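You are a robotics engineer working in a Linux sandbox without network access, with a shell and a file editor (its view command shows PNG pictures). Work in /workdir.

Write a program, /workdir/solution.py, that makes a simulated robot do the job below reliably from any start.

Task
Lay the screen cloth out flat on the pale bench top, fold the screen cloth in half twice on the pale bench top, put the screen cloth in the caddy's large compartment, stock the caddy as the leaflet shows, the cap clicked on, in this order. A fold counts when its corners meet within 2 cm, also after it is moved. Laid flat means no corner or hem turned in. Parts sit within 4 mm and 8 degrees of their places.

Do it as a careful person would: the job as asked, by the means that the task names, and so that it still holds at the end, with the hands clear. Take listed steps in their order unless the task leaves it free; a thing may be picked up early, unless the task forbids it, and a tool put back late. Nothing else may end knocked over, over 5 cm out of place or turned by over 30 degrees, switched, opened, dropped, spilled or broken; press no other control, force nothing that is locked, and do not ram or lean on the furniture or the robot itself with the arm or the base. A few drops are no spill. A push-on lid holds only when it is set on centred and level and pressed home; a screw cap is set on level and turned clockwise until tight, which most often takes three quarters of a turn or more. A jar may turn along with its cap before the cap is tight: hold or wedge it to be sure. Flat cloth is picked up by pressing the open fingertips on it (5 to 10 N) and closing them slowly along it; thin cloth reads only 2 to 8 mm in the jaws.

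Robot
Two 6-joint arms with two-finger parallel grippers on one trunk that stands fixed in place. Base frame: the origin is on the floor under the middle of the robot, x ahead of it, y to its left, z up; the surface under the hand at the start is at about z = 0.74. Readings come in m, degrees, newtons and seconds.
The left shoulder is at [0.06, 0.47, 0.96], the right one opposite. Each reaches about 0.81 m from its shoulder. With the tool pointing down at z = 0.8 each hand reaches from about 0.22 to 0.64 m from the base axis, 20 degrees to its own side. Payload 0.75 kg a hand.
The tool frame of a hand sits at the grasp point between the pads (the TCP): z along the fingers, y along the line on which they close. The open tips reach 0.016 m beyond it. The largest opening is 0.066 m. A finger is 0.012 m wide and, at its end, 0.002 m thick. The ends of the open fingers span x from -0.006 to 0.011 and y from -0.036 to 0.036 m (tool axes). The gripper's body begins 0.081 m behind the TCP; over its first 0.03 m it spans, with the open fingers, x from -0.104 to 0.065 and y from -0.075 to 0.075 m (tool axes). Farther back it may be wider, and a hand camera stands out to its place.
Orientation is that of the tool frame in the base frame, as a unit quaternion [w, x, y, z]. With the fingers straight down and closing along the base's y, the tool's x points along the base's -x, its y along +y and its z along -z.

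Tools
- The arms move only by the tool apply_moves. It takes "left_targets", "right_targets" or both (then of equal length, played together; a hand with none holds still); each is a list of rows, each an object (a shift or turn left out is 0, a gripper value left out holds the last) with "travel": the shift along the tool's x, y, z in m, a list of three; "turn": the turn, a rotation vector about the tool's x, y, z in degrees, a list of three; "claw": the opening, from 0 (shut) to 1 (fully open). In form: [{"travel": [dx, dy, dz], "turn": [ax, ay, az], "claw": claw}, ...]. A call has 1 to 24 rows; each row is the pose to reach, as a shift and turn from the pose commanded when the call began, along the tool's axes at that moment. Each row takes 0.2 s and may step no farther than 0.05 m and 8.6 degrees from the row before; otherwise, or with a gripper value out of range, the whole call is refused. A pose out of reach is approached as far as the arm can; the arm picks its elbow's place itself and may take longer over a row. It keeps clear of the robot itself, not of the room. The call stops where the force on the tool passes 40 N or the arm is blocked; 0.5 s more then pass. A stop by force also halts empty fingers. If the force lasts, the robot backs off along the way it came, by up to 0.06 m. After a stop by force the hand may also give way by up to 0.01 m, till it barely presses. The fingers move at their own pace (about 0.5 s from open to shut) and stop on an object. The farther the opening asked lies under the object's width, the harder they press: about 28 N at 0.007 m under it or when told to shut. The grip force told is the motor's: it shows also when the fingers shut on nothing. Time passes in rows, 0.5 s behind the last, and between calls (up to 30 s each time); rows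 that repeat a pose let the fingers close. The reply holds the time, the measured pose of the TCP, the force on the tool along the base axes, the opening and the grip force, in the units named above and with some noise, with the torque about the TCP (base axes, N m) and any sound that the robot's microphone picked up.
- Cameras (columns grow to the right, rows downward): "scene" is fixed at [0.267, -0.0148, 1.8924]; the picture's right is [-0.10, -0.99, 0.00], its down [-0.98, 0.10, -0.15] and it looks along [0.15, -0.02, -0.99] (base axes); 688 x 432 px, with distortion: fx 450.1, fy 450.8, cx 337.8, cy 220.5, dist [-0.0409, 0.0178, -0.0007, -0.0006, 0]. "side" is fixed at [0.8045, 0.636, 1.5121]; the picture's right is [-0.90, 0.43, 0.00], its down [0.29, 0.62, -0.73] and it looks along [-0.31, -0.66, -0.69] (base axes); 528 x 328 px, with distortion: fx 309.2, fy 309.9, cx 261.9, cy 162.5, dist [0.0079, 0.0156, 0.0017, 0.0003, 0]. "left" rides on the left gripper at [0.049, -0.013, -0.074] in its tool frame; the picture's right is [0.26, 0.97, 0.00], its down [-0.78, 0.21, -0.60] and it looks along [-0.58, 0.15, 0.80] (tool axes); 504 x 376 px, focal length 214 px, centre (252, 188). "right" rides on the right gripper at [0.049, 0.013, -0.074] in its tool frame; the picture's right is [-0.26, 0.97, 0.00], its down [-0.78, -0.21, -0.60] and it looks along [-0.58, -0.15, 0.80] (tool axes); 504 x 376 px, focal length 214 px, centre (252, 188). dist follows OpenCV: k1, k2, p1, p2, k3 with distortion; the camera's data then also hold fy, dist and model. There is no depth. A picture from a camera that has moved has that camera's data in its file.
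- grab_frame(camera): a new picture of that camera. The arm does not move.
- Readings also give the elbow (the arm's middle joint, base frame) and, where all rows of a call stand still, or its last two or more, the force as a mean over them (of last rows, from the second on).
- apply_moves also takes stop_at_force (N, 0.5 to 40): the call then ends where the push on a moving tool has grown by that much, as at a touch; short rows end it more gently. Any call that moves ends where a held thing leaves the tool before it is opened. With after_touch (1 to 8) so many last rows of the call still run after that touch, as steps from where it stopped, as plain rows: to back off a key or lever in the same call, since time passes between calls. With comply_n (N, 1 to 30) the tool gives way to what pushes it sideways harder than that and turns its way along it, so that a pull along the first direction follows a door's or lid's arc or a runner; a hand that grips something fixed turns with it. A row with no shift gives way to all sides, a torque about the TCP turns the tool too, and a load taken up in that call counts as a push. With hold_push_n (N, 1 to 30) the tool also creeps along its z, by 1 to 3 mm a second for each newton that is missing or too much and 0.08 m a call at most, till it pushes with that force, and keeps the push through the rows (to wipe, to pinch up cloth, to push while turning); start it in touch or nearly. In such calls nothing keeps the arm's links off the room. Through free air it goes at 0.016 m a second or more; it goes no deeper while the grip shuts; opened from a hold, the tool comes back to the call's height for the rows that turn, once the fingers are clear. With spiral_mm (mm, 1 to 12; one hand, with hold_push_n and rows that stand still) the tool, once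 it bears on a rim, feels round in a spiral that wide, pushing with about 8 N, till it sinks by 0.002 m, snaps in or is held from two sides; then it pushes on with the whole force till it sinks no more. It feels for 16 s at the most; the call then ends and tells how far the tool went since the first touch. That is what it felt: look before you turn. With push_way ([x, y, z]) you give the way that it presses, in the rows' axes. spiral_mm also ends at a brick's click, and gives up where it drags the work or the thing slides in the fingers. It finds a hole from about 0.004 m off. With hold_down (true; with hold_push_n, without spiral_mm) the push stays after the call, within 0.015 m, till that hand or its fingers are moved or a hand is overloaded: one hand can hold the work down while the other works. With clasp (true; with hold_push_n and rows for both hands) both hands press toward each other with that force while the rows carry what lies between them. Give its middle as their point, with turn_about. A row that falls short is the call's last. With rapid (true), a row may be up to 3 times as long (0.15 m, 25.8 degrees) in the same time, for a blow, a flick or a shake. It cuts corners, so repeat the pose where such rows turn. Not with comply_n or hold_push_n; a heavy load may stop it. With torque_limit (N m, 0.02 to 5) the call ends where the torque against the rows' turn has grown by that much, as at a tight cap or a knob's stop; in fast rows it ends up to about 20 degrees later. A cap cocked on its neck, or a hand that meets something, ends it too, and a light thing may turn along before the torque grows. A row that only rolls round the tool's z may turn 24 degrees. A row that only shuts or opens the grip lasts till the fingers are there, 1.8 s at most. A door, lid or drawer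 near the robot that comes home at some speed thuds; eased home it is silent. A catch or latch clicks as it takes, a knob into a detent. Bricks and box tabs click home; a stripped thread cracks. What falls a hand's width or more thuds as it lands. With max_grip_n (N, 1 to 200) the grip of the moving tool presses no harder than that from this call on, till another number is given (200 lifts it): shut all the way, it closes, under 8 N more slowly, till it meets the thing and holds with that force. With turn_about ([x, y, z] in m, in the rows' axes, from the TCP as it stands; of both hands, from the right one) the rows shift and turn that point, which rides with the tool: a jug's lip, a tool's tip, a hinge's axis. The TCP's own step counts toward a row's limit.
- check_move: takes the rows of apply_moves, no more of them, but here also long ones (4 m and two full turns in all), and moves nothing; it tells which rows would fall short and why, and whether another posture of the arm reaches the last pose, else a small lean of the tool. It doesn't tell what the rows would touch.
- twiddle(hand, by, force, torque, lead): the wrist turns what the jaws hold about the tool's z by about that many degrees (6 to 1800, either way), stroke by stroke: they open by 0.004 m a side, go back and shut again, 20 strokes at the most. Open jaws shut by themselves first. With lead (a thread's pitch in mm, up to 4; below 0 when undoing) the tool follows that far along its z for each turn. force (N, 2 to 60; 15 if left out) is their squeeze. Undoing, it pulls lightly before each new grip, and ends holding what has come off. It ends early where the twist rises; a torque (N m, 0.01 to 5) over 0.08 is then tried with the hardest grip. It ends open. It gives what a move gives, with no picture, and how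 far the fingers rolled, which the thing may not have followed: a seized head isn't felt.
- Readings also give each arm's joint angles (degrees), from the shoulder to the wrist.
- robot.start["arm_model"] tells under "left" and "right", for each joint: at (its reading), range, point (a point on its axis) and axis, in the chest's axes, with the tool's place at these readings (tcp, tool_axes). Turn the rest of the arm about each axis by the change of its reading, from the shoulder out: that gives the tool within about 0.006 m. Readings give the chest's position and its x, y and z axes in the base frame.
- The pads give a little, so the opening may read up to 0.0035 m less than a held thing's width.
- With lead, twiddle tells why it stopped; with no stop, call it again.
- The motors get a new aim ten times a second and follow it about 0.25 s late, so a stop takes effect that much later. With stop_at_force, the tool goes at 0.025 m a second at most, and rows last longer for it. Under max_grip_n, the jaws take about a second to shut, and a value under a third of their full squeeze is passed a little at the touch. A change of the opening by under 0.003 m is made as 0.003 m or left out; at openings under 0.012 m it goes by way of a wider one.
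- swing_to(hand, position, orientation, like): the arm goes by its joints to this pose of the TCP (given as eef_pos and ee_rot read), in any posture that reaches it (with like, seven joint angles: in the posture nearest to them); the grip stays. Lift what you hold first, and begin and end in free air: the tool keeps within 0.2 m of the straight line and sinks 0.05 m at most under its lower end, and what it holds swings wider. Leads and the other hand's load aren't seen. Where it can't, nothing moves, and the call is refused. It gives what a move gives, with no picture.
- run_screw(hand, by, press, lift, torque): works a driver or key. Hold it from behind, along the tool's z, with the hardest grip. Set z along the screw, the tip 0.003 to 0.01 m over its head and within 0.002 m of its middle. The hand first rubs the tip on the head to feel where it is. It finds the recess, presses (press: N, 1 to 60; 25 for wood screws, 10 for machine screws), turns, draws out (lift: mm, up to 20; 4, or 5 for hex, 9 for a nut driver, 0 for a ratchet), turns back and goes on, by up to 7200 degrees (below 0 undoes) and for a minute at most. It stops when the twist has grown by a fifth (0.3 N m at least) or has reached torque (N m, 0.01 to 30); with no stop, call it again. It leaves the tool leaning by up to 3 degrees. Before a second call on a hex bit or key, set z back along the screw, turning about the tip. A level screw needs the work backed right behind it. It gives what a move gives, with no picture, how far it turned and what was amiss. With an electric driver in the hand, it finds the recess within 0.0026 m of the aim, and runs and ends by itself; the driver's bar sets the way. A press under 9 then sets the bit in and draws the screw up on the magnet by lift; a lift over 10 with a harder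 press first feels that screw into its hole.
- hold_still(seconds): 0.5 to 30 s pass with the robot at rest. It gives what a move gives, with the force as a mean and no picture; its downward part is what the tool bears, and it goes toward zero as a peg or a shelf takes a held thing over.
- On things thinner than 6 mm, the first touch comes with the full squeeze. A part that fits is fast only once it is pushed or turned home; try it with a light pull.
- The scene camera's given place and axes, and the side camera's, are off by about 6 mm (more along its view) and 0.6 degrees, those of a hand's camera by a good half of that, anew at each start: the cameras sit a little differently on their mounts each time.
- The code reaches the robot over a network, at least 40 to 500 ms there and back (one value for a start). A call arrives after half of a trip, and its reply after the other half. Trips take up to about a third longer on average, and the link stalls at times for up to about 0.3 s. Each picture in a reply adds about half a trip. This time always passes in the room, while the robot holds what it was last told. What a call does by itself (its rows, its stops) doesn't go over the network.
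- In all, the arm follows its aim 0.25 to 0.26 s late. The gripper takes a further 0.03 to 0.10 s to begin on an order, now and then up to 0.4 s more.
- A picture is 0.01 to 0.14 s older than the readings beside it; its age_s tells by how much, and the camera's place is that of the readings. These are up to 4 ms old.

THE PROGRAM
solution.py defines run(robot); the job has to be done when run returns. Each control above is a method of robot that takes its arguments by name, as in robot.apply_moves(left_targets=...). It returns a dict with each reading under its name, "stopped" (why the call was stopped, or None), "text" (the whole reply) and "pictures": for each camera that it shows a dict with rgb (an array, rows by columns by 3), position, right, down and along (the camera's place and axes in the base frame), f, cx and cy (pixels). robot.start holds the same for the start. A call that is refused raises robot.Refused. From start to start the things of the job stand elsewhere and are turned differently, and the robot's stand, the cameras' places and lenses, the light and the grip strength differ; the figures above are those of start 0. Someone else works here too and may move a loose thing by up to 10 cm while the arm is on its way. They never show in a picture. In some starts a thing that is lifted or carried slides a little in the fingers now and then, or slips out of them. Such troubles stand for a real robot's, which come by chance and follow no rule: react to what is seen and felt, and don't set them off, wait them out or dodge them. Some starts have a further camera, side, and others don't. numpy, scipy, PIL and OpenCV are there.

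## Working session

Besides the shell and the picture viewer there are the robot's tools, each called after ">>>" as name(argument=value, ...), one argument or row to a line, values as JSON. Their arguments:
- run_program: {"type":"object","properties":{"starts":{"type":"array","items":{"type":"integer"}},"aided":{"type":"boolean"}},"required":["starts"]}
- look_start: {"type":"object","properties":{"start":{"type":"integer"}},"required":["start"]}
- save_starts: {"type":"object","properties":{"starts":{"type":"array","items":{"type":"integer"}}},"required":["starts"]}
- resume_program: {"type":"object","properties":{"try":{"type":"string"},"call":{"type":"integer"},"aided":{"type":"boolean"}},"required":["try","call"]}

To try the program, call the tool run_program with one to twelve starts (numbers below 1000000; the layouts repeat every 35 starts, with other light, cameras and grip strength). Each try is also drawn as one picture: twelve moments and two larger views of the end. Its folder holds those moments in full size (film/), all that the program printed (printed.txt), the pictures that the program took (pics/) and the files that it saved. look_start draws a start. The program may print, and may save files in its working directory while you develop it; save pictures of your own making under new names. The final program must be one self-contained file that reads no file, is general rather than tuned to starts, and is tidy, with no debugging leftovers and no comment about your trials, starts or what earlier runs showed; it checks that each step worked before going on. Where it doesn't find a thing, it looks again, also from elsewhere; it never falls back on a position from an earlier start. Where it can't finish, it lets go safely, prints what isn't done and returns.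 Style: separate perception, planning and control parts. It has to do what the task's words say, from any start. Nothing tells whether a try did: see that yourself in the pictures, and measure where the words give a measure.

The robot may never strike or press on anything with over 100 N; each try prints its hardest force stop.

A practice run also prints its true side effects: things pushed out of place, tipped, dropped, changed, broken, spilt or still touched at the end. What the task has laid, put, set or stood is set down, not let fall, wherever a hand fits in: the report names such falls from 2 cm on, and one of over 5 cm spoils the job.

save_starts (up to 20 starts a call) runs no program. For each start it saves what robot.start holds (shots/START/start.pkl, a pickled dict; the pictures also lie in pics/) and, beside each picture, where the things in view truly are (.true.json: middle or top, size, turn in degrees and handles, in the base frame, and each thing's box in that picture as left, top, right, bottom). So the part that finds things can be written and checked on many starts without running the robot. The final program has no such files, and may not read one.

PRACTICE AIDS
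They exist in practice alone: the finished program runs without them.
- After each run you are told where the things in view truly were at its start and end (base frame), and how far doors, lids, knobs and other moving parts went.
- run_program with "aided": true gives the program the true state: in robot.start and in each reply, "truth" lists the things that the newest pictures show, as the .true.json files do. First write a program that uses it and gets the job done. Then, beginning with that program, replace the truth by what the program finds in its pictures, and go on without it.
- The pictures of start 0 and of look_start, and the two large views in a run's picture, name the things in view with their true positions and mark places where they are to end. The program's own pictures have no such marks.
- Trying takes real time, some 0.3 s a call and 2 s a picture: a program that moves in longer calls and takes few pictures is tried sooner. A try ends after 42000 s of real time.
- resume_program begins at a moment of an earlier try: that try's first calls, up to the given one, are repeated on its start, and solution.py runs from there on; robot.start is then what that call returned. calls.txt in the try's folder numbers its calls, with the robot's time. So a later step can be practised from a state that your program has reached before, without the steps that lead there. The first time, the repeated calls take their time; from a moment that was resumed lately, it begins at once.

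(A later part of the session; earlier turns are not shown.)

```bash
cd /workdir; cat dev/dbg.py dev/t8.py dev/z.py; cat src/24_bench.py src/60_setup.py; ls runs/053_start19; cat runs/053_start19/log.txt | cut -c1-250
```

```text
import pickle, time, os, traceback
from PIL import Image
np.set_printoptions(precision=4, suppress=True, linewidth=250)
T0=time.time(); NP=[0]; RIG=[None]; TRUTH={}
def mm(a): return np.round(1000*np.asarray(a,float),1).tolist()
def log(*a):
    r=RIG[0]
    with open('log.txt','a') as f: print('[%d t%.0f]'%(r.robot.n,r.reply['t']) if r else '',*a,file=f)
def thing(rig,name): return TRUTH.get(name)
def true_part(rig,part):
    t=TRUTH.get(part.name)
    return 'TRUE(%s foot %.1f tilt %s%s)'%(mm(t['centre'][:2]),1000*t['foot_top_z'][0],t['tilt'],'' if t['n']==rig.robot.n else ' old') if t else 'TRUE?'
def shot(view,tag,pieces=(),k=1):
    im=np.ascontiguousarray(np.clip(view.rgb,0,255).astype(np.uint8))
    for P,c in pieces: cv2.polylines(im,[cv2.convexHull((view.project(P).clip(-2000,2000)*16).astype(np.int32))],True,(255,0,255),1,cv2.LINE_AA,4)
    Image.fromarray(im).save('s%03d_%s.jpg'%(RIG[0].robot.n,tag),quality=92)
def pack(v): return dict(rgb=np.clip(v.rgb+0.5,0,255).astype(np.uint8),place=v.pose.place,axes=v.pose.axes,focal=v.focal,centre=v.centre,dist=v.distortion,hidden=v.hidden)
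def state(rig):
    return dict(scene=(rig.scene_pose.place,rig.scene_pose.axes),arms={s:dict(e=a.errors.values,cmd=(a.command.place,a.command.axes),aim=a.aim,way=a.way,trim=a.trim,opening=a.opening) for s,a in rig.arms.items()})
def load_state(rig,name):
    d=pickle.load(open(name,'rb')); rig.scene_pose=Pose(*d['scene'])
    for s,a in rig.arms.items():
        v=d['arms'][s]; a.errors.values=v['e']; a.command=Pose(*v['cmd']); a.aim=v['aim']; a.way=v['way']; a.trim=v['trim']; a.opening=v['opening']; a.in_step=True
    rig.robot.n=d['n']; return d
class Counted:
    def __init__(s,robot,base=0): s._r=robot; s.n=base; s.start=robot.start; s.Refused=robot.Refused; s.note(robot.start)
    def note(s,r):
        for t in r.get('truth') or []: TRUTH[t['name']]={**t,'n':s.n}
    def __getattr__(s,k):
        f=getattr(s._r,k)
        def g(**kw):
            r=f(**kw); s.n+=1; s.note(r); L=r['text'].split('\n'); i=[j for j,l in enumerate(L) if l.startswith('chest axes')]
            note=[l for l in L[i[0]+1:] if not l.startswith('stops so far')] if i else []
            if note or r.get('stopped'): log('NOTE',k,' | '.join(note)[:400],'STOPPED',r.get('stopped'),{a:b for a,b in r.items() if 'sound' in a or 'hear' in a})
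            return r
        return g
def begin(robot,path=None):
    rig=RIG[0]=Rig(Counted(robot))
    if path: rig.extra=load_state(rig,'/workdir/runs/'+path)
    return rig
def checkpoint(rig,name,**extra):
    rig.take(rig.robot.hold_still(seconds=0.5))
    pickle.dump({**state(rig),'n':rig.robot.n,**extra},open(name+'.pkl','wb')); log('CHECKPOINT',name,'real %.0f'%(time.time()-T0))
def top_view(view,marks=(),lo=(0.2,-0.6),hi=(0.75,0.5),cell=0.0015,outline=None):
    g=Grid(np.array(lo),np.array(hi),cell); im=np.clip(cv2.remap(view.rgb.astype(np.float32),g.pixels(view),None,cv2.INTER_CUBIC),0,255).astype(np.uint8)
    if outline is not None: cv2.polylines(im,[(g.index(outline.points)[:,::-1]*16).astype(np.int32)],True,(0,0,255),1,cv2.LINE_AA,4)
    for k,m in enumerate(marks):
        p=tuple(int(v) for v in g.index(np.array(m))[::-1]); cv2.circle(im,p,3,(255,0,0),1); cv2.putText(im,str(k),(p[0]+4,p[1]-4),0,.4,(255,0,0),1)
    return im
def top(rig,tag,view=None,extra=(),**kw):
    view=view or rig.look('scene'); c=TRUTH.get('screen cloth') or {}
    Image.fromarray(top_view(view,list(c.get('own_corners',[]))+list(extra),**kw)).save('s%03d_%s_top.jpg'%(rig.robot.n,tag),quality=92)
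    return view
def keep(view,tag,h=None):
    rig=RIG[0]; d=dict(view=pack(view),truth={k:v for k,v in TRUTH.items()},n=rig.robot.n)
    if h is not None:
        hand=h.arm.pose; g=h.held.carried(h.grip,hand)
        d.update(part=h.part.name,side=h.side,hand=(hand.place,hand.axes),guess=(g.foot,g.axis),width=h.arm.width,seated=[p.name for p in h.bench.seated],caddy=(h.bench.caddy.middle,h.bench.caddy.yaw))
    pickle.dump(d,open('k%03d_%s.pkl'%(rig.robot.n,tag),'wb'))
def tc():
    t=TRUTH.get('screen cloth'); return np.array(t['own_corners'])
def clog(tag):
    t=TRUTH.get('screen cloth')
    if t: C=tc(); log(tag,'corners',np.round(C*1000).astype(int).tolist(),'gaps',np.round(1000*length(C[:,None]-C[None])[np.triu_indices(4,1)]).astype(int).tolist(),'open',t['lies_open'],'top',t['top_z'],'' if t['n']==RIG[0].robot.n else 'old')
def csnap(scene,bench,tag,extra=()):
    rig=RIG[0]; o=bench.cloth; clog(tag)
    if o is None: return
    l,b=o.sides(); log(tag,'area %.3f'%(o.area/CLOTH_SIDE**2),'sides',mm(l),'bulge',mm(b),'miss',mm(-o.depth(o.full_corners())),'FLAT' if lies_flat(o) else '')
    top(rig,tag,scene,lo=bench.place(-0.02,1.04),hi=bench.place(0.46,0.08),cell=0.0016)
    pickle.dump(dict(view=pack(scene),outline=o.points,truth=dict(TRUTH),held=np.array(extra),corner=bench.corner,tray=(bench.tray.middle,bench.tray.yaw),caddy=(bench.caddy.middle,bench.caddy.yaw)),open('c%03d_%s.pkl'%(rig.robot.n,tag),'wb'))
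FILM=[]
def film(rig,tag,cams):
    if tag in FILM:
        for c in cams:
            try: shot(rig.look(c),tag+'_'+c[0])
            except rig.robot.Refused: pass
        clog(tag)
def rejoin(robot,path,n):
    rig=begin(robot,path); rig.robot.n=n
    for s in SIDES: rig.arms[s].lost_command(); rig.arms[s].opening=rig.arms[s].width; rig.resume(s)
    return rig
SNAPS=itertools.count()
def stage_hook(rig,bench,k): checkpoint(rig,'st%d_%d'%(k,rig.robot.n+1),faces=bench.fold_faces)
def layers(bench,order):
    C=tc()*1000; m,inw=bench.cloth.side_facing(bench.fold_faces); m=m*1000; rt=np.array([inw[1],-inw[0]])
    log('LAYERS u',np.round((C[order,:2]-m)@inw).astype(int),'v',np.round((C[order,:2]-m)@rt).astype(int),'z',np.round(C[order,2]-740).astype(int),'max %.0f'%length(C[:,None]-C[None]).max(),'top',TRUTH['screen cloth']['top_z'],'share %.2f'%(4*bench.cloth.share),mm(bench.cloth.box()))
def layer_order():
    C=tc(); r=np.argsort(C[:,1]); R=sorted(r[:2],key=lambda i:C[i,2]); L=sorted(r[2:],key=lambda i:C[i,2]); return [R[1],R[0],L[0],L[1]]
def run(robot):
    rig=begin(robot,'051_start19/st2_192.pkl'); FILM.extend(['f2'])
    try:
        bench=Bench(rig.look('scene',2)); bench.fold_faces=rig.extra['faces']; clog('half'); order=layer_order()
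        fold_again(rig,bench); look_at_cloth(rig,bench); layers(bench,order)
        put_in_caddy(rig,bench); look_at_cloth(rig,bench); layers(bench,order)
    except Exception: log(traceback.format_exc())
    log('real',time.time()-T0)
# z.py cols file... : c*.pkl -> zoomed top view round the cloth with true corners; jpg as is
from a23 import *
from PIL import Image
import os
def zoomed(f,half=float(os.environ.get("H",0.17))):
    cell=half/189
    b,V,d=loadc(f); m=b.cloth.middle; g=Grid(m-half,m+half,cell)
    im=np.clip(cv2.remap(V.rgb.astype(np.float32),g.pixels(V,BENCH_Z+0.005),None,cv2.INTER_CUBIC),0,255).astype(np.uint8)
    for k,c in enumerate(d['truth'].get('screen cloth',{}).get('own_corners',[])):
        p=tuple(int(v) for v in g.index(np.array(c))[::-1]); cv2.circle(im,p,3,(255,0,0),1); cv2.putText(im,str(k),(p[0]+4,p[1]-4+10*(k%2)),0,.4,(255,0,0),1)
    return im
cols=int(sys.argv[1]); ims=[]
for pat in sys.argv[2:]:
    for f in sorted(glob.glob('/workdir/runs/'+pat)):
        im=zoomed(f) if f.endswith('.pkl') else np.array(Image.open(f).convert('RGB'))
        s=min(376/im.shape[0],504/im.shape[1]); im=cv2.resize(im,None,fx=s,fy=s,interpolation=cv2.INTER_AREA)
        cv2.putText(im,'/'.join(f.split('/')[-2:])[:-4],(3,12),0,.42,(0,0,255),1); ims.append(im)
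rows=[]
for i in range(0,len(ims),cols):
    rows.append(np.hstack([np.pad(x,((0,378-x.shape[0]),(0,2),(0,0))) for x in ims[i:i+cols]]))
W=max(r.shape[1] for r in rows); os.makedirs('/workdir/view',exist_ok=True)
Image.fromarray(np.vstack([np.pad(r,((0,0),(0,W-r.shape[1]),(0,0))) for r in rows])).save('/workdir/view/a.png')


# ======================================================================================
# Perception: the caddy's sockets, and what is known of the bench
# ======================================================================================

BENCH_WIDTH, WIDTH_IN_USE = 1.24, 1.06      # leads lie along the right end
LINING = 0.004                    # the floors of the tray and the caddy lie this high above the bench
TRAY = Solid(np.zeros(2), BENCH_Z + 0.018, half=(0.04, 0.125))
CADDY = Solid(np.zeros(2), BENCH_Z + 0.036, half=(0.14, 0.106))
COMPARTMENT = Solid(np.array([-0.036, 0.0]), BENCH_Z + LINING, half=(0.1, 0.101))
SOCKETS = {     # from left to right as the leaflet has them: place in the caddy, height and middle radius of the rim
    BOTTLE: ((0.103, 0.0762), 0.0357, 0.021), BRUSH: ((0.103, 0.0282), 0.0357, 0.0103),
    TUBE: ((0.103, -0.0148), 0.0357, 0.0155), BULB: ((0.103, -0.072), 0.0252, 0.0175)}
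TRUNK = [Solid(np.zeros(2), 0.843, half=(0.16, 0.284)), Solid(np.zeros(2), 0.808, half=(0.189, 0.5)),
         *(Solid(SHOULDER[side][:2], 0.885, 0.121) for side in SIDES)]      # what the arms keep clear of by themselves
COLLAR = 0.103                    # the height on the bottle of the collar over which the cap goes
CAP_SEAT = 0.0925                 # the height on the bottle of the cap's lower edge when it is on


def rim_points(caddy, part, wider=0.0):
    place, height, radius = SOCKETS[part]
    circle = np.array([direction(angle) for angle in range(0, 360, 8)])
    return at_height(caddy.place(place) + (radius + wider) * circle, BENCH_Z + height)


def rim_in_view(view, caddy, part):
    """Which points of a socket's rim the picture shows."""
    pixels = view.project(rim_points(caddy, part))
    return view.inside(pixels, 3) & (sample(view.hidden, pixels) == 0)


def fit_sockets(view, caddy, part, empty):
    """The caddy moved to where the empty sockets' rims shine, one of them best; and how clearly that one shows."""
    shade = np.log(blur(view.rgb.mean(2), 0.6) + 4)
    moved = lambda x: replace(caddy, middle=caddy.middle + x)

    def shine(box, which):
        hole, inner, outer, beside = (sample(shade, view.project(rim_points(box, which, wider)))
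                                      for wider in (-0.0022, -0.0008, 0.0008, 0.0022))
        steps = (inner - hole).clip(-0.1, 0.3) + (outer - beside).clip(-0.1, 0.3)
        return (steps * rim_in_view(view, box, which)).mean()

    everywhere = itertools.product(np.arange(-0.015, 0.0151, 0.0015), repeat=2)
    rough = max(everywhere, key=lambda x: sum(shine(moved(x), which) for which in empty))
    best = moved(climb(lambda x: shine(moved(x), part), rough, [0.001, 0.001]))
    return best, shine(best, part)


class Bench:
    """What is known of the bench top and the things on it."""

    def __init__(self, scene):
        self.corner = find_bench_corner(scene)
        self.tray = self.caddy = self.cloth = None
        self.fold_faces = None                              # the direction from the cloth's middle to its last fold
        self.loose, self.seated = {}, []
        self.failed = {part: [] for part in PARTS}          # the ways to handle each part that have not worked
        self.update(scene)

    def place(self, back, right):
        """The point so far behind the bench's front edge and so far from its left edge."""
        return self.corner + [back, -right]

    def floor_at(self, places):
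        """The height on which a part would rest; 0 off the part of the bench that is in use."""
        places = np.asarray(places)[..., :2]
        in_use = (abs(places - self.place(0.23, WIDTH_IN_USE / 2)) < [0.23, WIDTH_IN_USE / 2]).all(-1)
        lined = sum(box.beside(places) < 0 for box in (self.tray, self.caddy) if box)
        return in_use * (BENCH_Z + LINING * lined)

    def compartment(self):
        return replace(COMPARTMENT, middle=self.caddy.place(COMPARTMENT.middle), yaw=self.caddy.yaw)

    def seat(self, part):
        """The part in its place in the caddy."""
        foot = at_height(self.caddy.place(SOCKETS[BOTTLE if part is CAP else part][0]), BENCH_Z + LINING)
        return Sighting(part, foot + (part is CAP) * CAP_SEAT * UP, UP)

    def without_seated(self, view, but=None):
        for part in self.seated:
            view = view if part is but else hide(view, self.seat(part), margin=4)
        return view

    def in_seat(self, view, part):
        """The part, if a picture from close by shows it in its place."""
        seat = self.seat(part)
        seen = fit_seated(self.without_seated(view, but=part) if part is not CAP else view, seat, CADDY.top)
        log('in_seat', part.name, mm(seen.middle - seat.middle), 'tilt %.1f score %.2f' % (seen.tilt, seen.score), true_part(RIG[0], part))  #D
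        shot(view, 'seat', seen.pieces())  #D
        return seen if seen.score > 0.42 and length(seen.middle - seat.middle) < 0.007 and seen.tilt < 7 else None

    def work_area(self, margin=0.0):
        """The part of the bench that the work on the cloth needs."""
        return Solid(self.place(0.25, 0.68), 0, margin, (0.3, 0.34))

    def in_the_way(self):
        """The loose parts that stand in the work area or by the cloth."""
        near_cloth = lambda sighting: self.cloth is not None and self.cloth.depth(sighting.balls()).max() > -0.045
        return [part for part, sighting in self.loose.items() if (part is not BRUSH or not self.tray.beside(sighting.foot) < 0)
                and (self.work_area().beside(sighting.middle) < 0 or near_cloth(sighting))]

    def note_caddy(self, caddy):
        self.caddy = replace(caddy, yaw=wrap(caddy.yaw, 180))

    def update_boxes(self, view, only_missing=False):
        """Look for the caddy and the tray. The slim brush is too faint from afar, but its ring is on the tray."""
        tray, caddy = find_box(view, TRAY, "tray", self.floor_at), find_box(view, CADDY, "grey", self.floor_at)
        is_news = lambda seen, known: seen and (not known or not only_missing and length(seen.middle - known.middle) > 0.012)
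        if is_news(caddy, self.caddy):
            self.note_caddy(caddy)
        if is_news(tray, self.tray):
            if not self.tray or BRUSH in self.loose and length(self.loose[BRUSH].foot[:2] - self.tray.middle) < 0.02:
                self.loose[BRUSH] = resting(BRUSH, tray.middle, BENCH_Z + LINING)
            self.tray = tray

    def update(self, scene):
        """Take in a picture of the scene camera."""
        self.update_boxes(scene)
        self.scene = scene  #D
        self.cloth = see_cloth(scene, self.floor_at)
        wanted = [part for part in PARTS if part is not BRUSH and part not in self.seated]
        self.loose.update(find_parts(self.without_seated(scene), self.floor_at, wanted, self.loose, least=0.2))

    def update_from_hand(self, view, part):
        """Look for a part in a picture of a hand's camera."""
        wanted = [other for other in ([BOTTLE] if part is CAP else []) + [part] if other not in self.seated]
        found = find_parts(self.without_seated(view), self.floor_at, wanted, self.loose, least=0.33)
        for q, f in found.items(): log('hand sees', q.name, mm(f.foot), 'tilt %.0f col %.2f crisp %.2f' % (f.tilt, f.score, crispness(view, f, 2)), true_part(RIG[0], q))  #D
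        self.loose.update(found)
        return found.get(part)

    def fixtures(self):
        """The robot's trunk, the leaflet that leans away at the back, the wall on the right, and the leads."""
        back = [Solid(self.place(depth + 0.3, BENCH_WIDTH / 2), BENCH_Z + top, half=(0.3, BENCH_WIDTH / 2))
                for depth, top in ((0.475, 0.07), (0.51, 0.15), (0.55, 0.3))]
        return TRUNK + back + [Solid(self.place(0.3, BENCH_WIDTH + 0.3), 2.0, half=(1.0, 0.3)),
                               Solid(self.place(0.45, 1.15), BENCH_Z + 0.012, half=(0.21, 0.07))]

    def caddy_solids(self):
        caddy = self.caddy
        return caddy.hollow(BENCH_Z + LINING) + [Solid(caddy.place((0.0655, 0)), caddy.top, 0.0015, (0, caddy.half[1]), caddy.yaw)] + [
            Solid(caddy.place(place), BENCH_Z + height, radius + 0.001) for place, height, radius in SOCKETS.values()]

    def standing(self, without=()):
        sightings = [sighting for sighting in (*self.loose.values(), *map(self.seat, self.seated)) if sighting.part not in without]
        return [solid for sighting in sightings for solid in sighting.solids()]

    def solids(self, without=()):
        return self.fixtures() + self.tray.hollow(BENCH_Z + LINING) + self.caddy_solids() + self.standing(without)


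# ======================================================================================
# The job: getting ready
# ======================================================================================

SURVEY_POSES = {        # azimuth, reach, height, lean, twist
    "left": [(58, 0.42, 0.97, 0, -20), (48, 0.54, 0.95, 0, 30), (45, 0.62, 0.94, 25, -30), (35, 0.48, 0.94, -10, -60),
             (20, 0.42, 0.94, 0, 60), (25, 0.32, 0.95, 10, 0), (60, 0.56, 0.94, 20, -70), (38, 0.46, 0.98, -15, 70)],
    "right": [(50, 0.40, 0.97, 0, -20), (48, 0.54, 0.95, 0, 30), (45, 0.62, 0.94, 25, -30), (28, 0.52, 0.92, -10, -50),
              (10, 0.50, 0.92, 0, 60), (25, 0.32, 0.92, 10, 0), (30, 0.56, 0.90, 15, -70), (35, 0.44, 0.96, -15, 70)]}


def get_ready(rig):
    """Clear the scene camera's view and calibrate the cameras and arms on the bench top."""
    for side in SIDES:
        here = rig.arms[side].pose
        rig.swing(side, Pose(at_height(here.place, max(here.place[2], 1.0)), hand_axes(0)))
    rig.travel({side: stowed(side) for side in SIDES}, openings={side: FULL_OPENING for side in SIDES})
    scene, views = rig.look("scene", 3), {side: [] for side in SIDES}
    given = scene.pose
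    for attempt in range(2):
        for side in SIDES:
            for azimuth, reach, z, lean, twist in SURVEY_POSES[side]:
                rig.travel({side: polar_pose(side, azimuth - 6 * attempt, reach - 0.04 * attempt, z, lean, twist)})
                views[side].append(rig.look(side))
            rig.travel({side: stowed(side)})
        scene.pose, errors = given, {side: ArmErrors(side) for side in SIDES}
        misfit = calibrate(scene, views, errors)
        if misfit < 6:
            rig.scene_pose = scene.pose
            for side in SIDES:
                rig.arms[side].errors = errors[side]
            return scene
    raise Trouble("the cameras could not be calibrated on the bench top")
c216_f0.pkl
c227_f1.pkl
calls.txt
film.png
log.txt
printed.txt
s211_f2_s.jpg
s216_f0_top.jpg
s227_f1_top.jpg
solution.py
[194 t385] half corners [[429, -312, 742], [431, -16, 743], [425, -13, 741], [424, -309, 741]] gaps [296, 299, 6, 7, 293, 296] open 0.51 top 0.754 
[194 t385] spine lay [361.6, -159.5] 0 0.0 [414.0, -209.5] -90
[198 t397] pressed {'right': [-2.0, -2.0, 7.0]}
[199 t400] pinched {'right': ([307.6, -159.3], 0, 0.0, 0.007, [-0.7, -2.4, 1.0], 9)}
[201 t403] hold [0.0022]
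[209 t417] hold [0.0034]
[211 t422] f2 corners [[490, -111, 741], [457, -93, 745], [460, -88, 743], [469, -94, 741]] gaps [38, 38, 27, 6, 13, 11] open 0.26 top 0.789 
[216 t431] f0 corners [[490, -111, 741], [457, -92, 746], [460, -88, 743], [469, -93, 741]] gaps [38, 38, 28, 6, 13, 10] open 0.28 top 0.768 
[216 t431] f0 area 0.275 sides [170.2, 143.5, 139.2, 126.3] bulge [20.5, 4.7, 4.8, 3.6] miss [23.4, 4.9, 6.8, -1.0] 
[216 t431] LAYERS u [124 144 149 146] v [92 73 64 61] z [1 1 3 6] max 38 top 0.768 share 1.10 [153.5, 173.3]
[220 t444] scooped [-0.1, -1.4, 3.8]
[221 t446] hold [0.0031]
[227 t458] f1 corners [[551, -426, 745], [536, -440, 749], [527, -410, 749], [534, -416, 746]] gaps [21, 29, 20, 31, 24, 10] open 0.27 top 0.779 
[227 t458] f1 area 0.258 sides [136.0, 127.3, 143.0, 146.9] bulge [12.6, 4.5, 4.5, 15.1] miss [7.9, 4.8, 5.2, 19.4] 
[227 t458] LAYERS u [145 154 159 130] v [78 61 53 65] z [5 6 9 9] max 31 top 0.779 share 1.03 [158.9, 160.7]
[227 t458] real 641.0148932933807
```

```bash
cd /workdir/dev; python3 z.py 3 '053_start19/c*' '053_start19/s211*'
```

```text
Traceback (most recent call last):
  File "/workdir/dev/z.py", line 15, in <module>
    im=zoomed(f) if f.endswith('.pkl') else np.array(Image.open(f).convert('RGB'))
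                                                     ~~~~~~~~~~^^^
PIL.UnidentifiedImageError: cannot identify image file '/workdir/runs/053_start19/calls.txt'
```

View /workdir/view/a.png

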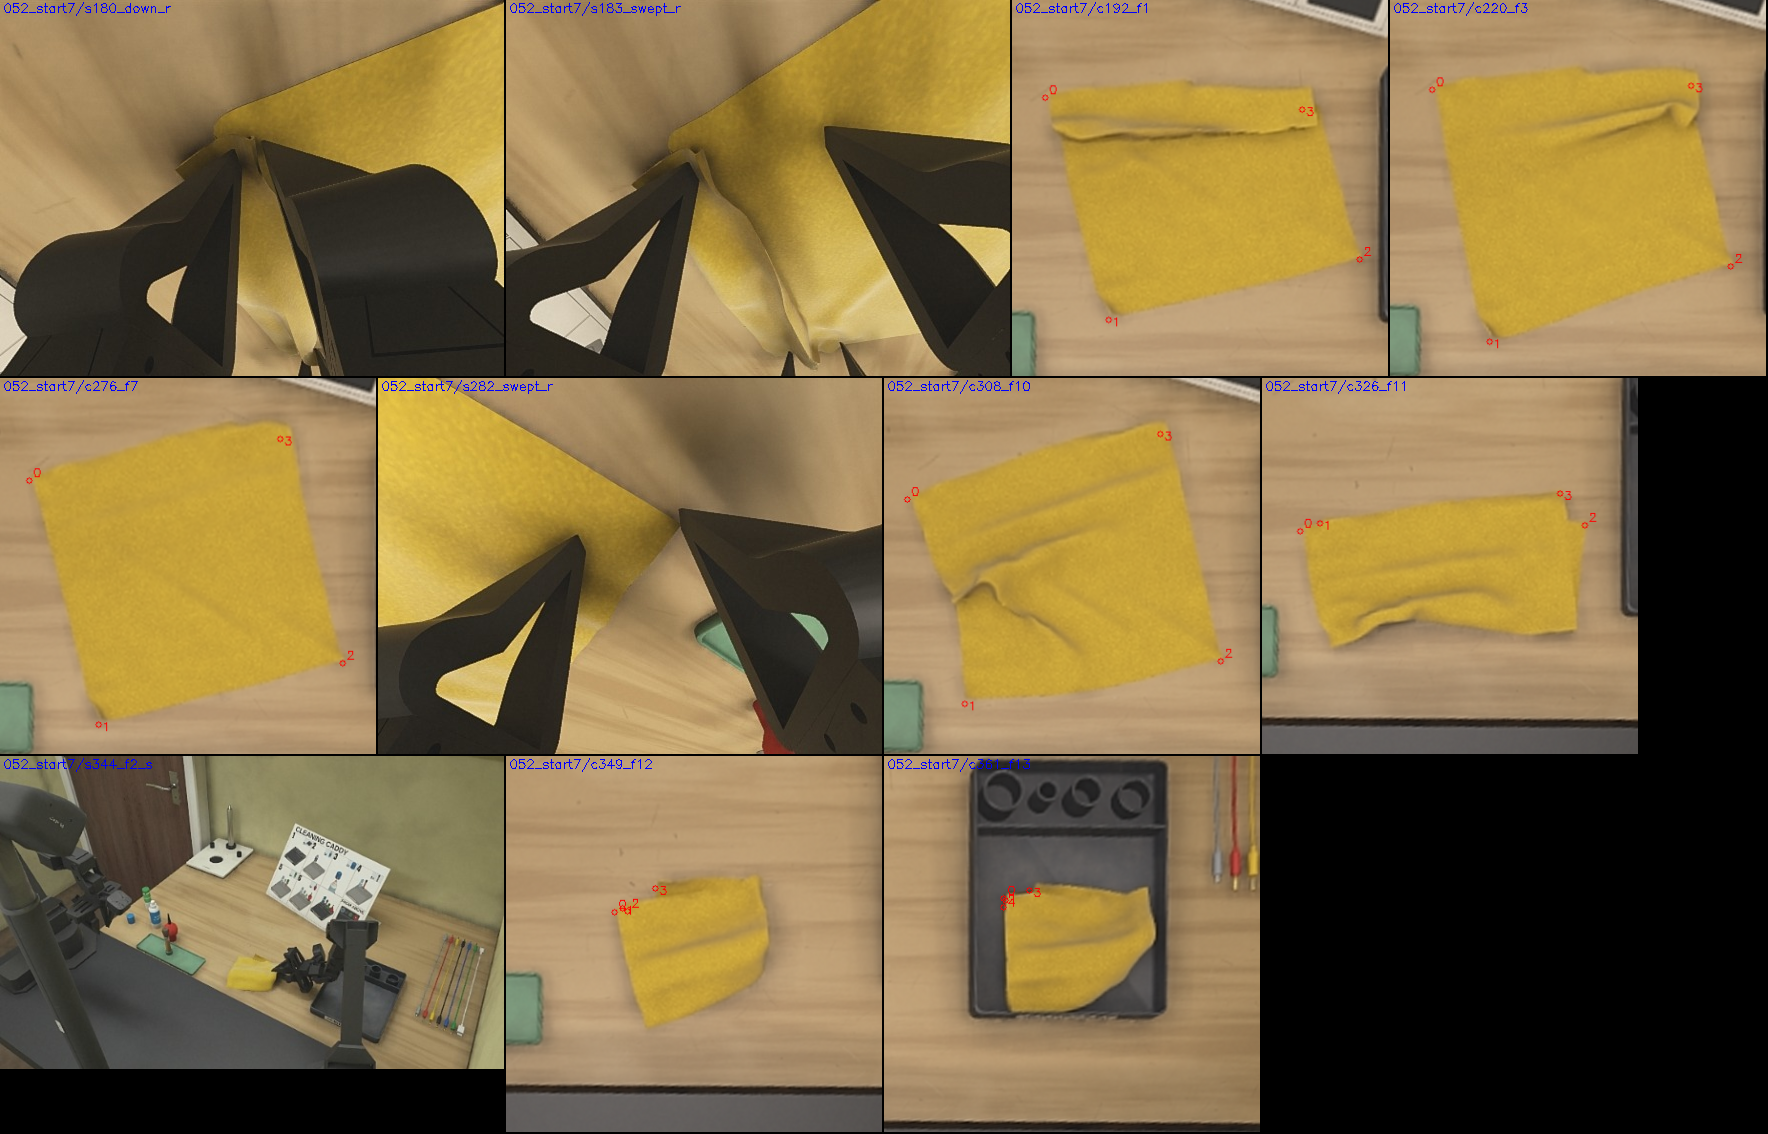

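```bash
cd /workdir/dev; python3 z.py 3 '053_start19/c*.pkl' '053_start19/s211*'
```

```text
(no output)
```

View /workdir/view/a.png

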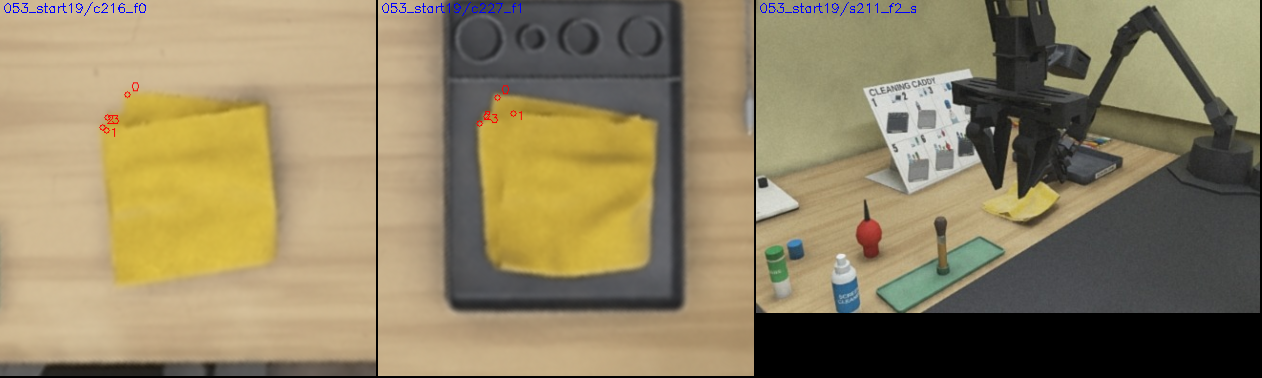

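```bash
cd /workdir/dev; cat a26.py; python3 a26.py 051; python3 sum5.py 051 | cut -c1-330
```

```text
from a25 import *
S=list(steps(sys.argv[1])); prev=None
for s,n,k,ok,f in S:
    b,V,d=loadc(f); t=d['truth']['screen cloth']; C=np.array(t['own_corners'])*1000; o=b.cloth
    if k==0:
        D=np.round([length(C[0]-C[2]),length(C[1]-C[3])]).astype(int); flat=C
        line='%2s %4d diag %s z %s'%(s,n,D,np.round(C[:,2]-740).astype(int)); continue
    if k==1:
        # pairs
        r=np.argsort(C[:,1]); R=sorted(r[:2],key=lambda i:flat[i,0]); L=sorted(r[2:],key=lambda i:flat[i,0])   # bottom first
        m,inw=o.side_facing(np.array([-1,0])); m=m*1000; rt=np.array([inw[1],-inw[0]])
        uv=lambda i:np.round([(C[i,:2]-m)@inw,(C[i,:2]-m)@rt]).astype(int).tolist()
        print(line,'| F1 Lb',uv(L[0]),'Lt',uv(L[1]),'Rb',uv(R[0]),'Rt',uv(R[1]),'top',round(1000*t['top_z']-740)); order=[R[0],R[1],L[1],L[0]]
    else:
        m,inw=o.side_facing(np.array([0,-1])); m=m*1000; rt=np.array([inw[1],-inw[0]])
        print('      ','F2' if k==2 else 'CA','u',np.round((C[order,:2]-m)@inw).astype(int),'v',np.round((C[order,:2]-m)@rt).astype(int),'z',np.round(C[order,2]-740).astype(int),'top',round(1000*t['top_z']-740))
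print(t)
 0  353 diag [415 419] z [1 1 3 1] | F1 Lb [121, -156] Lt [109, -165] Rb [144, 141] Rt [151, 131] top 26
 2  580 diag [420 394] z [2 1 4 1] | F1 Lb [132, -147] Lt [138, -141] Rb [129, 147] Rt [135, 152] top 16
       F2 u [147 132 147 150] v [64 74 61 57] z [1 1 9 8] top 18
 2 1054 diag [410 415] z [ 1 11  4  2] | F1 Lb [129, -148] Lt [133, -149] Rb [135, 149] Rt [139, 146] top 16
       F2 u [146 129 150 149] v [64 74 59 62] z [9 4 9 9] top 22
 2 1500 diag [418 395] z [ 1 15  4  1] | F1 Lb [136, -152] Lt [141, -138] Rb [137, 143] Rt [132, 152] top 12
       F2 u [147 128 144 150] v [54 71 61 60] z [10  6 13 11] top 22
       CA u [237 113 118 247] v [-59  57  54  -8] z [14 10  9  8] top 46
 2 1796 diag [409 411] z [ 6 11  7  6] | F1 Lb [133, -147] Lt [135, -144] Rb [135, 149] Rt [131, 143] top 17
       F2 u [142 110 142 154] v [69 63 58 50] z [ 7  1 13  2] top 27
 3  218 diag [407 410] z [ 3  1  1 16] | F1 Lb [148, -141] Lt [148, -134] Rb [144, 154] Rt [118, 157] top 16
 3  468 diag [413 406] z [ 4  1  1 12] | F1 Lb [131, -144] Lt [139, -150] Rb [140, 145] Rt [142, 142] top 15
       F2 u [146 130 149 149] v [73 74 67 59] z [ 1  1 12 13] top 26
       CA u [148 147 153 145] v [70 66 43 38] z [ 5  5 21 17] top 46
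 3 1022 diag [410 410] z [6 1 3 9] | F1 Lb [139, -147] Lt [141, -143] Rb [142, 148] Rt [144, 147] top 14
       F2 u [132 116 142 168] v [49 76 40 38] z [ 7  5  8 11] top 32
 3 1260 diag [417 398] z [6 9 1 1] | F1 Lb [142, -150] Lt [126, -143] Rb [145, 141] Rt [135, 148] top 19
       F2 u [158 130 145 160] v [59 71 50 64] z [ 2  1 10 13] top 32
       CA u [167 148 149 167] v [40 33 44 53] z [ 5 10 18 12] top 44
 3 1420 diag [416 410] z [7 1 8 4] | F1 Lb [133, -150] Lt [138, -145] Rb [136, 147] Rt [139, 148] top 16
       F2 u [152 135 148 153] v [67 82 44 63] z [5 6 9 5] top 33
 3 1950 diag [415 390] z [ 7 18  1  7] | F1 Lb [138, -146] Lt [143, -139] Rb [132, 150] Rt [133, 154] top 23
       F2 u [161 133 150 161] v [60 78 53 61] z [ 6  5 13 12] top 36
 5  269 diag [410 413] z [8 1 1 3] | F1 Lb [151, -147] Lt [127, -157] Rb [149, 148] Rt [155, 136] top 16
 5  420 diag [409 404] z [1 5 4 1] | F1 Lb [138, -148] Lt [145, -147] Rb [141, 147] Rt [145, 147] top 16
       F2 u [153 113 148 155] v [67 35 63 67] z [ 1  2  9 15] top 26
 6  327 diag [419 403] z [ 1 12  1  1] | F1 Lb [132, -154] Lt [137, -151] Rb [140, 143] Rt [143, 146] top 13
       F2 u [144 134 154 154] v [68 73 55 51] z [10  2  7  7] top 23
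18  271 diag [413 417] z [1 4 3 1] | F1 Lb [142, -146] Lt [148, -144] Rb [137, 149] Rt [143, 149] top 18
       F2 u [158 144 146 161] v [67 58 72 66] z [1 1 8 6] top 31
       CA u [235 150 109 239] v [-36  40  25 -37] z [ 1  5  7 30] top 63
18  426 diag [416 393] z [ 7 11  7  4] | F1 Lb [151, -144] Lt [120, -146] Rb [143, 153] Rt [147, 139] top 17
       F2 u [157 121 144 159] v [66 82 52 71] z [ 2  1 20  3] top 35
18  651 diag [417 412] z [1 1 1 1] | F1 Lb [144, -152] Lt [135, -143] Rb [151, 144] Rt [132, 149] top 22
       F2 u [154 132 148 161] v [79 86 52 64] z [1 2 5 5] top 40
18 1190 diag [418 392] z [ 2 16  2  1] | F1 Lb [148, -146] Lt [147, -128] Rb [131, 143] Rt [126, 161] top 22
18 1329 diag [404 403] z [ 3 15  2  1] | F1 Lb [148, -147] Lt [122, -154] Rb [142, 142] Rt [153, 134] top 21
18 1584 diag [402 403] z [ 5 18  1  1] | F1 Lb [149, -146] Lt [118, -151] Rb [141, 143] Rt [152, 134] top 20
18 1807 diag [413 398] z [ 3  1  1 15] | F1 Lb [128, -142] Lt [117, -162] Rb [143, 150] Rt [142, 131] top 17
19  174 diag [420 407] z [1 1 1 1] | F1 Lb [139, -147] Lt [145, -144] Rb [139, 149] Rt [144, 152] top 14
       F2 u [142 133 144 145] v [69 75 71 68] z [2 1 6 5] top 17
       CA u [133 132 148 149] v [78 79 60 69] z [ 7  5 10 10] top 26
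19  329 diag [408 418] z [4 5 5 1] | F1 Lb [138, -153] Lt [140, -150] Rb [142, 145] Rt [146, 147] top 14
       F2 u [142 132 146 152] v [65 72 69 62] z [3 1 8 6] top 21
       CA u [226 147 143 226] v [-47  49  40 -43] z [ 6  5 12 23] top 60
27  241 diag [418 401] z [9 3 6 1] | F1 Lb [136, -150] Lt [125, -140] Rb [138, 146] Rt [126, 153] top 16
       F2 u [158 120 142 159] v [50 70 43 52] z [1 1 8 2] top 26
27  374 diag [419 393] z [13 11  1  4] | F1 Lb [115, -162] Lt [135, -137] Rb [147, 133] Rt [134, 157] top 32
27  648 diag [413 406] z [1 1 2 1] | F1 Lb [136, -143] Lt [142, -142] Rb [130, 155] Rt [136, 152] top 15
       F2 u [-13 107 141  94] v [ -79  -31  -47 -172] z [ 3  3  8 12] top 45
27  955 diag [400 418] z [1 5 2 1] | F1 Lb [135, -146] Lt [138, -141] Rb [133, 151] Rt [137, 151] top 15
       F2 u [164 136 146 164] v [48 43 61 52] z [ 1  1  3 11] top 29
27 1197 diag [413 411] z [1 1 3 1] | F1 Lb [132, -154] Lt [134, -143] Rb [146, 142] Rt [132, 151] top 23
{'name': 'screen cloth', 'centre': [0.361, -0.139, 0.744], 'corners': [[0.292, 0.0, 0.754], [0.284, -0.278, 0.741], [0.429, -0.284, 0.746], [0.431, 0.012, 0.743]], 'top_z': 0.763, 'own_corners': [[0.414, -0.292, 0.741], [0.429, -0.284, 0.746], [0.431, 0.012, 0.743], [0.432, 0.001, 0.743]], 'lies_open': 0.49, 'n': 1214}
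0 | t247 0:29 1:Sa77 2:Dt80 3:p78 4:p93/12 5:p96/8 6:p97/15 7:p98/16 8:p98/16 9:sl98/12 10:Da76 11:p91/6 12:p91/10 13:p91/6 14:Dt84 15:p91/8 16:p99/4F 17:99/5F DONE t840
2 | t197 0:26 1:140 2:Sa55 3:St84 4:Dt57 5:p73 6:p86 7:p81 8:p88 9:p86 10:p92/19 11:p88 12:(np)Da72 13:p77 14:p88 15:p86 16:p91/15 17:p87 18:p94/14 19:p90 20:p93/13 21:Dt79 22:p81 23:p91/25 24:p86 25:p94/10 26:p88 27:p94/7 28:Da80 29:p92/12 30:p98/7F 31:sl98/6F 32:sl99/5F 33:Dt88 34:p94/6F 35:94/6F DONE t1346
3 | t172 0:25 1:134 2:St78 3:Da77 4:p90 5:p83 6:p93/8 7:p82 8:p98/6F 9:98/6F DONE t464
4 | t239 0:22 1:135 2:Sa43 3:St65 4:Dt48 5:Dt42 6:Sa55 7:Sa47 8:St49 9:Sa48 10:Sa46 11:St77 12:Da78 13:p94/12 14:p96/11 15:p97/12 16:p96/12 17:p98/11 18:Dt81 19:p86 20:p83 21:p91/23 22:p85 23:p92/15 24:sl94/14 25:sl96/16 26:Da78 27:p88 28:p94/14 29:p98/14 30:p97/14 31:p99/14
5 | t182 0:18 1:X20 2:X20 3:X20 4:X21 5:X22 6:136 7:Sa45 8:St82 9:Dt80 10:p90/9 11:p90 12:p98/5F 13:98/5F DONE t605
6 | t198 0:30 1:136 2:Sa48 3:St93/10 4:Da78 5:p88 6:p83 7:p94/10 8:p90 9:p97/9 10:p93/8 11:p96/9 12:Dt79 13:p96/9 14:p96/6F 15:96/6F DONE t784
7 | t178 0:24 1:137 2:Sa47 3:St85 4:Da82 5:p98/11 6:p97/10 7:p96/13 8:Dt85 9:p94/8 10:p98/15 11:p97/14 12:p98/14 13:Da76 14:p86 15:p89 16:p92/22 17:p93/18 18:p98/19 19:p98/15 20:p98/18 21:Dt90 22:p97/10 23:p98/9 24:p99/11 25:p98/10 26:Dt77 27:p74 28:p72 29:Dt70 30:p79 31:p86 32:p97/14 33:p95/13 34:p99/13 35:sl98/14 36:Da81 37:p8
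12 | t136 0:22 1:137 2:Sa56 3:140 4:Sa44 5:126 6:X28 7:X28 8:Sa41 9:Sa41 10:Sa37 11:Sa36 12:St74 13:Da71 14:p91/4 15:p92/6 16:p92/7 17:Dt86 18:p87 19:p95/18 20:p93/19 21:p93/18
18 | t281 0:28 1:141 2:Sa45 3:St90/6 4:Da78 5:p89 6:p98/10 7:p98/9 8:p99/8F 9:99/7F DONE t595
19 | t168 0:29 1:St89 2:Da80 3:p77 4:p97/6 5:p98/5F 6:98/5F DONE t344
21 | t255 0:XXXXXXXXXXXX14 1:134 2:Sa44 3:St73 4:St68 5:Sa89 6:Dt88 7:p92/15 8:p99/14 9:p98/10 10:p99/12 11:sl99/16 12:Dt88 13:(np)p91/21 14:p95/15 15:p98/15 16:p100/16 17:p98/15 18:p100/16 19:sl99/15 20:Dt81 21:p88 22:p96/28 23:p95/23 24:p98/13 25:p97/13 26:p97/13 27:sl99/14 28:Da82 29:p94/12 30:p90 31:p94/19 32:sl96/19 33:sl87
27 | t279 0:X28 1:X31 2:X32 3:136 4:Sa45 5:St97/4F 6:97/4F DONE t478
```

```bash
cd /workdir/runs; ls 04[2-5]* 04[7-9]* 050* | tr '\n' ' ' | cut -c1-3000; cat ../dev/a23.py | head -40
```

```text
042_start14: c211_f0.pkl c240_f1.pkl c267_f2.pkl calls.txt film.png log.txt printed.txt s211_f0_top.jpg s216_0a_l.jpg s217_0a_r.jpg s222_0b_l.jpg s223_0b_r.jpg s226_0c_l.jpg s227_0c_r.jpg s229_0d_l.jpg s230_0d_r.jpg s233_0e_l.jpg s234_0e_r.jpg s240_f1_top.jpg s244_1a_l.jpg s245_1a_r.jpg s250_1b_l.jpg s251_1b_r.jpg s254_1c_l.jpg s255_1c_r.jpg s257_1d_l.jpg s258_1d_r.jpg s261_1e_l.jpg s262_1e_r.jpg s267_f2_top.jpg solution.py  043_start14: c211_f0.pkl c224_f1drag.pkl c246_f2fix.pkl c260_f3drag.pkl calls.txt film.png log.txt printed.txt s211_f0_top.jpg s224_f1drag_top.jpg s233_Aa_r.jpg s235_Ab_r.jpg s237_Ac_r.jpg s246_f2fix_top.jpg s260_f3drag_top.jpg solution.py  044_start14: c211_f0.pkl c241_f1.pkl c270_f2.pkl c301_f3.pkl calls.txt film.png log.txt printed.txt s211_f0_top.jpg s225_a_r.jpg s226_a_l.jpg s228_b_r.jpg s229_b_l.jpg s231_c_r.jpg s232_c_l.jpg s241_f1_top.jpg s254_a_r.jpg s255_a_l.jpg s257_b_r.jpg s258_b_l.jpg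 s260_c_r.jpg s261_c_l.jpg s270_f2_top.jpg s285_a_r.jpg s286_a_l.jpg s288_b_r.jpg s289_b_l.jpg s291_c_r.jpg s292_c_l.jpg s301_f3_top.jpg solution.py  045_start14: c247_f0.pkl c261_f1.pkl c275_f2.pkl c289_f3.pkl c303_f4.pkl calls.txt film.png log.txt printed.txt s247_f0_top.jpg s252_p_r.jpg s253_p_l.jpg s261_f1_top.jpg s266_p_r.jpg s267_p_l.jpg s275_f2_top.jpg s280_p_r.jpg s281_p_l.jpg s289_f3_top.jpg s294_p_r.jpg s295_p_l.jpg s303_f4_top.jpg solution.py  047_start10: c358_f0.pkl c374_f1.pkl c390_f2.pkl calls.txt film.png half.pkl log.txt printed.txt quarter.pkl s358_f0_top.jpg s374_f1_top.jpg s384_laid_r.jpg s390_f2_top.jpg solution.py  048_start10: calls.txt film.png log.txt mid.pkl printed.txt s386_a_l.jpg s387_a_r.jpg s390_o0_r.jpg s393_b0_l.jpg s394_b0_r.jpg s397_o1_r.jpg s400_b1_l.jpg s401_b1_r.jpg s404_h6_l.jpg s405_h6_r.jpg s407_h16_l.jpg s408_h16_r.jpg solution.py  049_start10: c404_f0.pkl c422_f1.pkl calls.txt film.png log.txt printed.txt s394_hang_s.jpg s396_laid_r.jpg s400_free_r.jpg s404_f0_top.jpg s407_down_r.jpg s410_re_r.jpg s412_hang_s.jpg s414_in_r.jpg s418_end_r.jpg s422_f1_top.jpg solution.py  050_start10: c379_f0.pkl c401_f1.pkl c413_f2.pkl calls.txt film.png log.txt printed.txt s379_f0_top.jpg s401_f1_top.jpg s413_f2_top.jpg solution.py st3_402.pkl st4_414.pkl 
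from fake import *
import lib,time,glob,pickle,re,sys
lib.log=lambda *a:None; lib.mm=lambda a:np.round(1000*np.asarray(a,float)).astype(int).tolist()
def loadc(f):
    d=pickle.load(open(f,'rb')); b=fake_bench(0,0); b.corner=d['corner']; b.tray=replace(TRAY,middle=d['tray'][0],yaw=d['tray'][1]); b.caddy=replace(CADDY,middle=d['caddy'][0],yaw=d['caddy'][1])
    b.loose={BRUSH:resting(BRUSH,b.tray.middle,BENCH_Z+LINING)}; b.cloth=Outline(d['outline'])
    v=d['view']; V=View.__new__(View); V.rgb=v['rgb']; V.pose=Pose(v['place'],v['axes']); V.focal=v['focal']; V.centre=v['centre']; V.distortion=v['dist']; V.cache={}; V.hidden=v['hidden']
    return b,V,d
def files(run): return sorted(glob.glob('/workdir/runs/%s_start*/c*.pkl'%run),key=lambda f:(int(re.search(r'start(\d+)',f)[1]),int(re.search(r'/c(\d+)',f)[1])))
if __name__=='__main__':
  for f in files('041')[::2]:
    b,V,d=loadc(f); t=time.time(); g=plan_deep_hold(ERR,b,d['held'].reshape(-1,2),0); H=whole_hems(b.cloth,d['held'].reshape(-1,2))
    if b.cloth.share<0.68 and not g: continue
    out='%s:%s %.2f hems %s'%(re.search(r'start(\d+)',f)[1],f.split('_')[-1][:-4],b.cloth.share,[round(float(c),1) for c,_ in H[:4]])
    if g:
        paths,key=raising_bar(ERR,b,g); start,tw=bar_between(g); ways=TOWARDS if (b.cloth.middle-start[:2])@direction(start[3]+90)>0 else AWAY
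        key[4]=0.265; P=plan_bar_lay(ERR,b,key,tw,0.22,ways,sheet_shape(0.265,0.22,0.115),[(0,0.067),(0,0.058),(-0.035,0.008),(-0.035,0.002)])
        out+=' %s %s'%('near' if ways is TOWARDS else 'far',P and (P[1],[(lib.mm(P[0][s][-1].tip[:2]),round(float(P[0][s][-1].axes[2,1]),2)) for s in SIDES]))
    t1=time.time()-t; t=time.time(); F=b.cloth.frame()
    if b.cloth.share>0.68: out+=' pulls %s'%[bool(plan_pull(ERR,b,c)) for c in (F[::2],F[1::2])]
    print(out,'%.1f %.1f'%(t1,time.time()-t))
  b,V,d=loadc(glob.glob('/workdir/runs/041_start1/c*_f2.pkl')[0]); c=d['truth']['swab tube']['centre']; p=V.project(np.array([c[0],c[1],0.83])).round().astype(int)
  T=tints(V)[p[1]-7:p[1]+8:2,p[0]-7:p[0]+8:2]; np.set_printoptions(precision=2,suppress=True,linewidth=200); print(V.rgb[p[1],p[0]]); print(T[3:5,2:6].reshape(-1,3).T); print(TUBE)
```

```bash
cd /workdir/runs; cut -c1-220 048_start10/log.txt 049_start10/log.txt; cd ../dev; python3 z.py 4 '048_start10/s40[4-8]*' '049_start10/s394*' '049_start10/s396*' '049_start10/s400*' '049_start10/s412*'
```

```text
[387 t892] a corners [[466, 17, 742], [460, -264, 745], [458, -268, 745], [465, 15, 741]] gaps [281, 285, 2, 4, 279, 283] open 0.46 top 0.779 
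[387 t892] a {'left': (0.0316, [600.4, 31.0, 828.9]), 'right': (0.0034, [360.8, -128.0, 760.7])}
[390 t897] o0 corners [[466, 17, 742], [460, -264, 744], [458, -268, 745], [465, 15, 741]] gaps [281, 285, 2, 5, 279, 283] open 0.46 top 0.773 
[390 t897] o0 {'left': (0.0316, [600.4, 31.0, 828.9]), 'right': (0.0343, [385.4, -126.9, 746.9])}
[394 t901] b0 corners [[459, 5, 742], [457, -258, 744], [455, -259, 744], [460, 4, 741]] gaps [263, 264, 2, 2, 262, 263] open 0.41 top 0.788 
[394 t901] b0 {'left': (0.0316, [600.4, 31.0, 828.9]), 'right': (0.0034, [386.9, -126.8, 760.6])}
[397 t905] o1 corners [[459, 5, 742], [457, -258, 744], [455, -260, 744], [460, 5, 741]] gaps [263, 265, 1, 3, 263, 265] open 0.42 top 0.782 
[397 t905] o1 {'left': (0.0316, [600.4, 31.0, 828.9]), 'right': (0.0354, [410.9, -126.9, 746.7])}
[401 t910] b1 corners [[462, -1, 742], [462, -249, 744], [460, -250, 744], [463, -1, 741]] gaps [248, 249, 1, 2, 248, 249] open 0.4 top 0.794 
[401 t910] b1 {'left': (0.0316, [600.4, 31.0, 828.9]), 'right': (0.0034, [412.6, -125.9, 761.0])}
[402 t912] CHECKPOINT mid real 3026
[405 t914] h6 corners [[468, -23, 742], [468, -226, 744], [466, -227, 744], [469, -24, 741]] gaps [203, 204, 2, 2, 202, 203] open 0.33 top 0.832 
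[405 t914] h6 {'left': (0.0316, [600.4, 31.0, 828.9]), 'right': (0.0034, [411.1, -127.7, 800.2])}
[408 t918] h16 corners [[463, -115, 771], [461, -141, 774], [465, -140, 771], [464, -124, 768]] gaps [26, 25, 10, 5, 18, 16] open 0.08 top 0.928 
[408 t918] h16 {'left': (0.0316, [600.4, 31.0, 828.9]), 'right': (0.0034, [411.6, -128.7, 898.6])}
[388 t894] inch 0.0031
[392 t902] inch 0.0031
[394 t904] hang corners [[457, -20, 774], [464, -47, 780], [464, -47, 776], [463, -33, 774]] gaps [29, 28, 14, 4, 15, 14] open 0.08 top 0.93 
[394 t904] hang {'left': (0.0316, [68.3, 232.3, 1025.0]), 'right': (0.0031, [417.3, -13.7, 903.7])}
[396 t908] laid corners [[471, -53, 747], [481, -75, 745], [477, -60, 741], [474, -56, 741]] gaps [24, 11, 7, 16, 21, 5] open 0.23 top 0.782 
[396 t908] laid {'left': (0.0316, [68.3, 232.4, 1025.0]), 'right': (0.0031, [417.9, -177.6, 751.7])}
[400 t913] free corners [[471, -53, 746], [481, -75, 745], [477, -60, 741], [474, -56, 741]] gaps [24, 10, 7, 16, 21, 5] open 0.26 top 0.761 
[400 t913] free {'left': (0.0316, [68.3, 232.4, 1025.0]), 'right': (0.066, [460.2, -141.1, 826.2])}
[404 t920] f0 corners [[471, -53, 746], [481, -75, 745], [477, -60, 741], [474, -56, 741]] gaps [24, 10, 7, 16, 21, 5] open 0.26 top 0.761 
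[404 t920] f0 area 0.252 sides [137.3, 140.4, 145.8, 148.3] bulge [3.1, 4.2, 3.3, 6.4] miss [4.5, 3.3, 5.4, 1.8] 
[407 t931] down corners [[471, -53, 747], [481, -75, 745], [477, -60, 741], [474, -56, 741]] gaps [24, 11, 7, 16, 21, 5] open 0.26 top 0.761 
[407 t931] down {'left': (0.0316, [68.3, 232.5, 1024.9]), 'right': (0.0598, [418.7, -182.0, 744.5])}
[410 t936] re corners [[475, -64, 747], [483, -78, 745], [478, -66, 742], [478, -66, 743]] gaps [16, 6, 5, 13, 13, 1] open 0.22 top 0.789 
[410 t936] re {'left': (0.0316, [68.3, 232.5, 1024.9]), 'right': (0.0034, [419.7, -182.6, 762.1])}
[412 t939] hang corners [[508, -296, 802], [508, -333, 798], [505, -318, 798], [510, -307, 801]] gaps [37, 23, 11, 15, 26, 12] open 0.1 top 0.946 
[412 t939] hang {'left': (0.0316, [68.3, 232.5, 1024.9]), 'right': (0.0034, [459.9, -319.7, 923.5])}
[414 t942] in corners [[519, -364, 753], [515, -366, 745], [518, -364, 746], [517, -365, 748]] gaps [9, 7, 5, 4, 4, 2] open 0.24 top 0.778 
[414 t942] in {'left': (0.0316, [68.3, 232.5, 1024.9]), 'right': (0.0034, [460.7, -487.9, 758.0])}
[418 t948] end corners [[519, -361, 754], [516, -366, 745], [519, -363, 746], [517, -362, 748]] gaps [11, 8, 6, 4, 5, 3] open 0.25 top 0.765 
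[418 t948] end {'left': (0.0316, [68.3, 232.5, 1024.9]), 'right': (0.066, [500.6, -438.9, 825.0])}
[422 t955] f1 corners [[519, -361, 754], [516, -366, 745], [519, -363, 746], [517, -362, 748]] gaps [11, 8, 6, 4, 5, 3] open 0.25 top 0.765 
[422 t955] f1 area 0.250 sides [142.0, 144.7, 138.1, 142.5] bulge [3.3, 6.3, 4.5, 3.4] miss [2.4, 5.5, 5.1, 2.1] 
[422 t955] real 392.4511194229126
```

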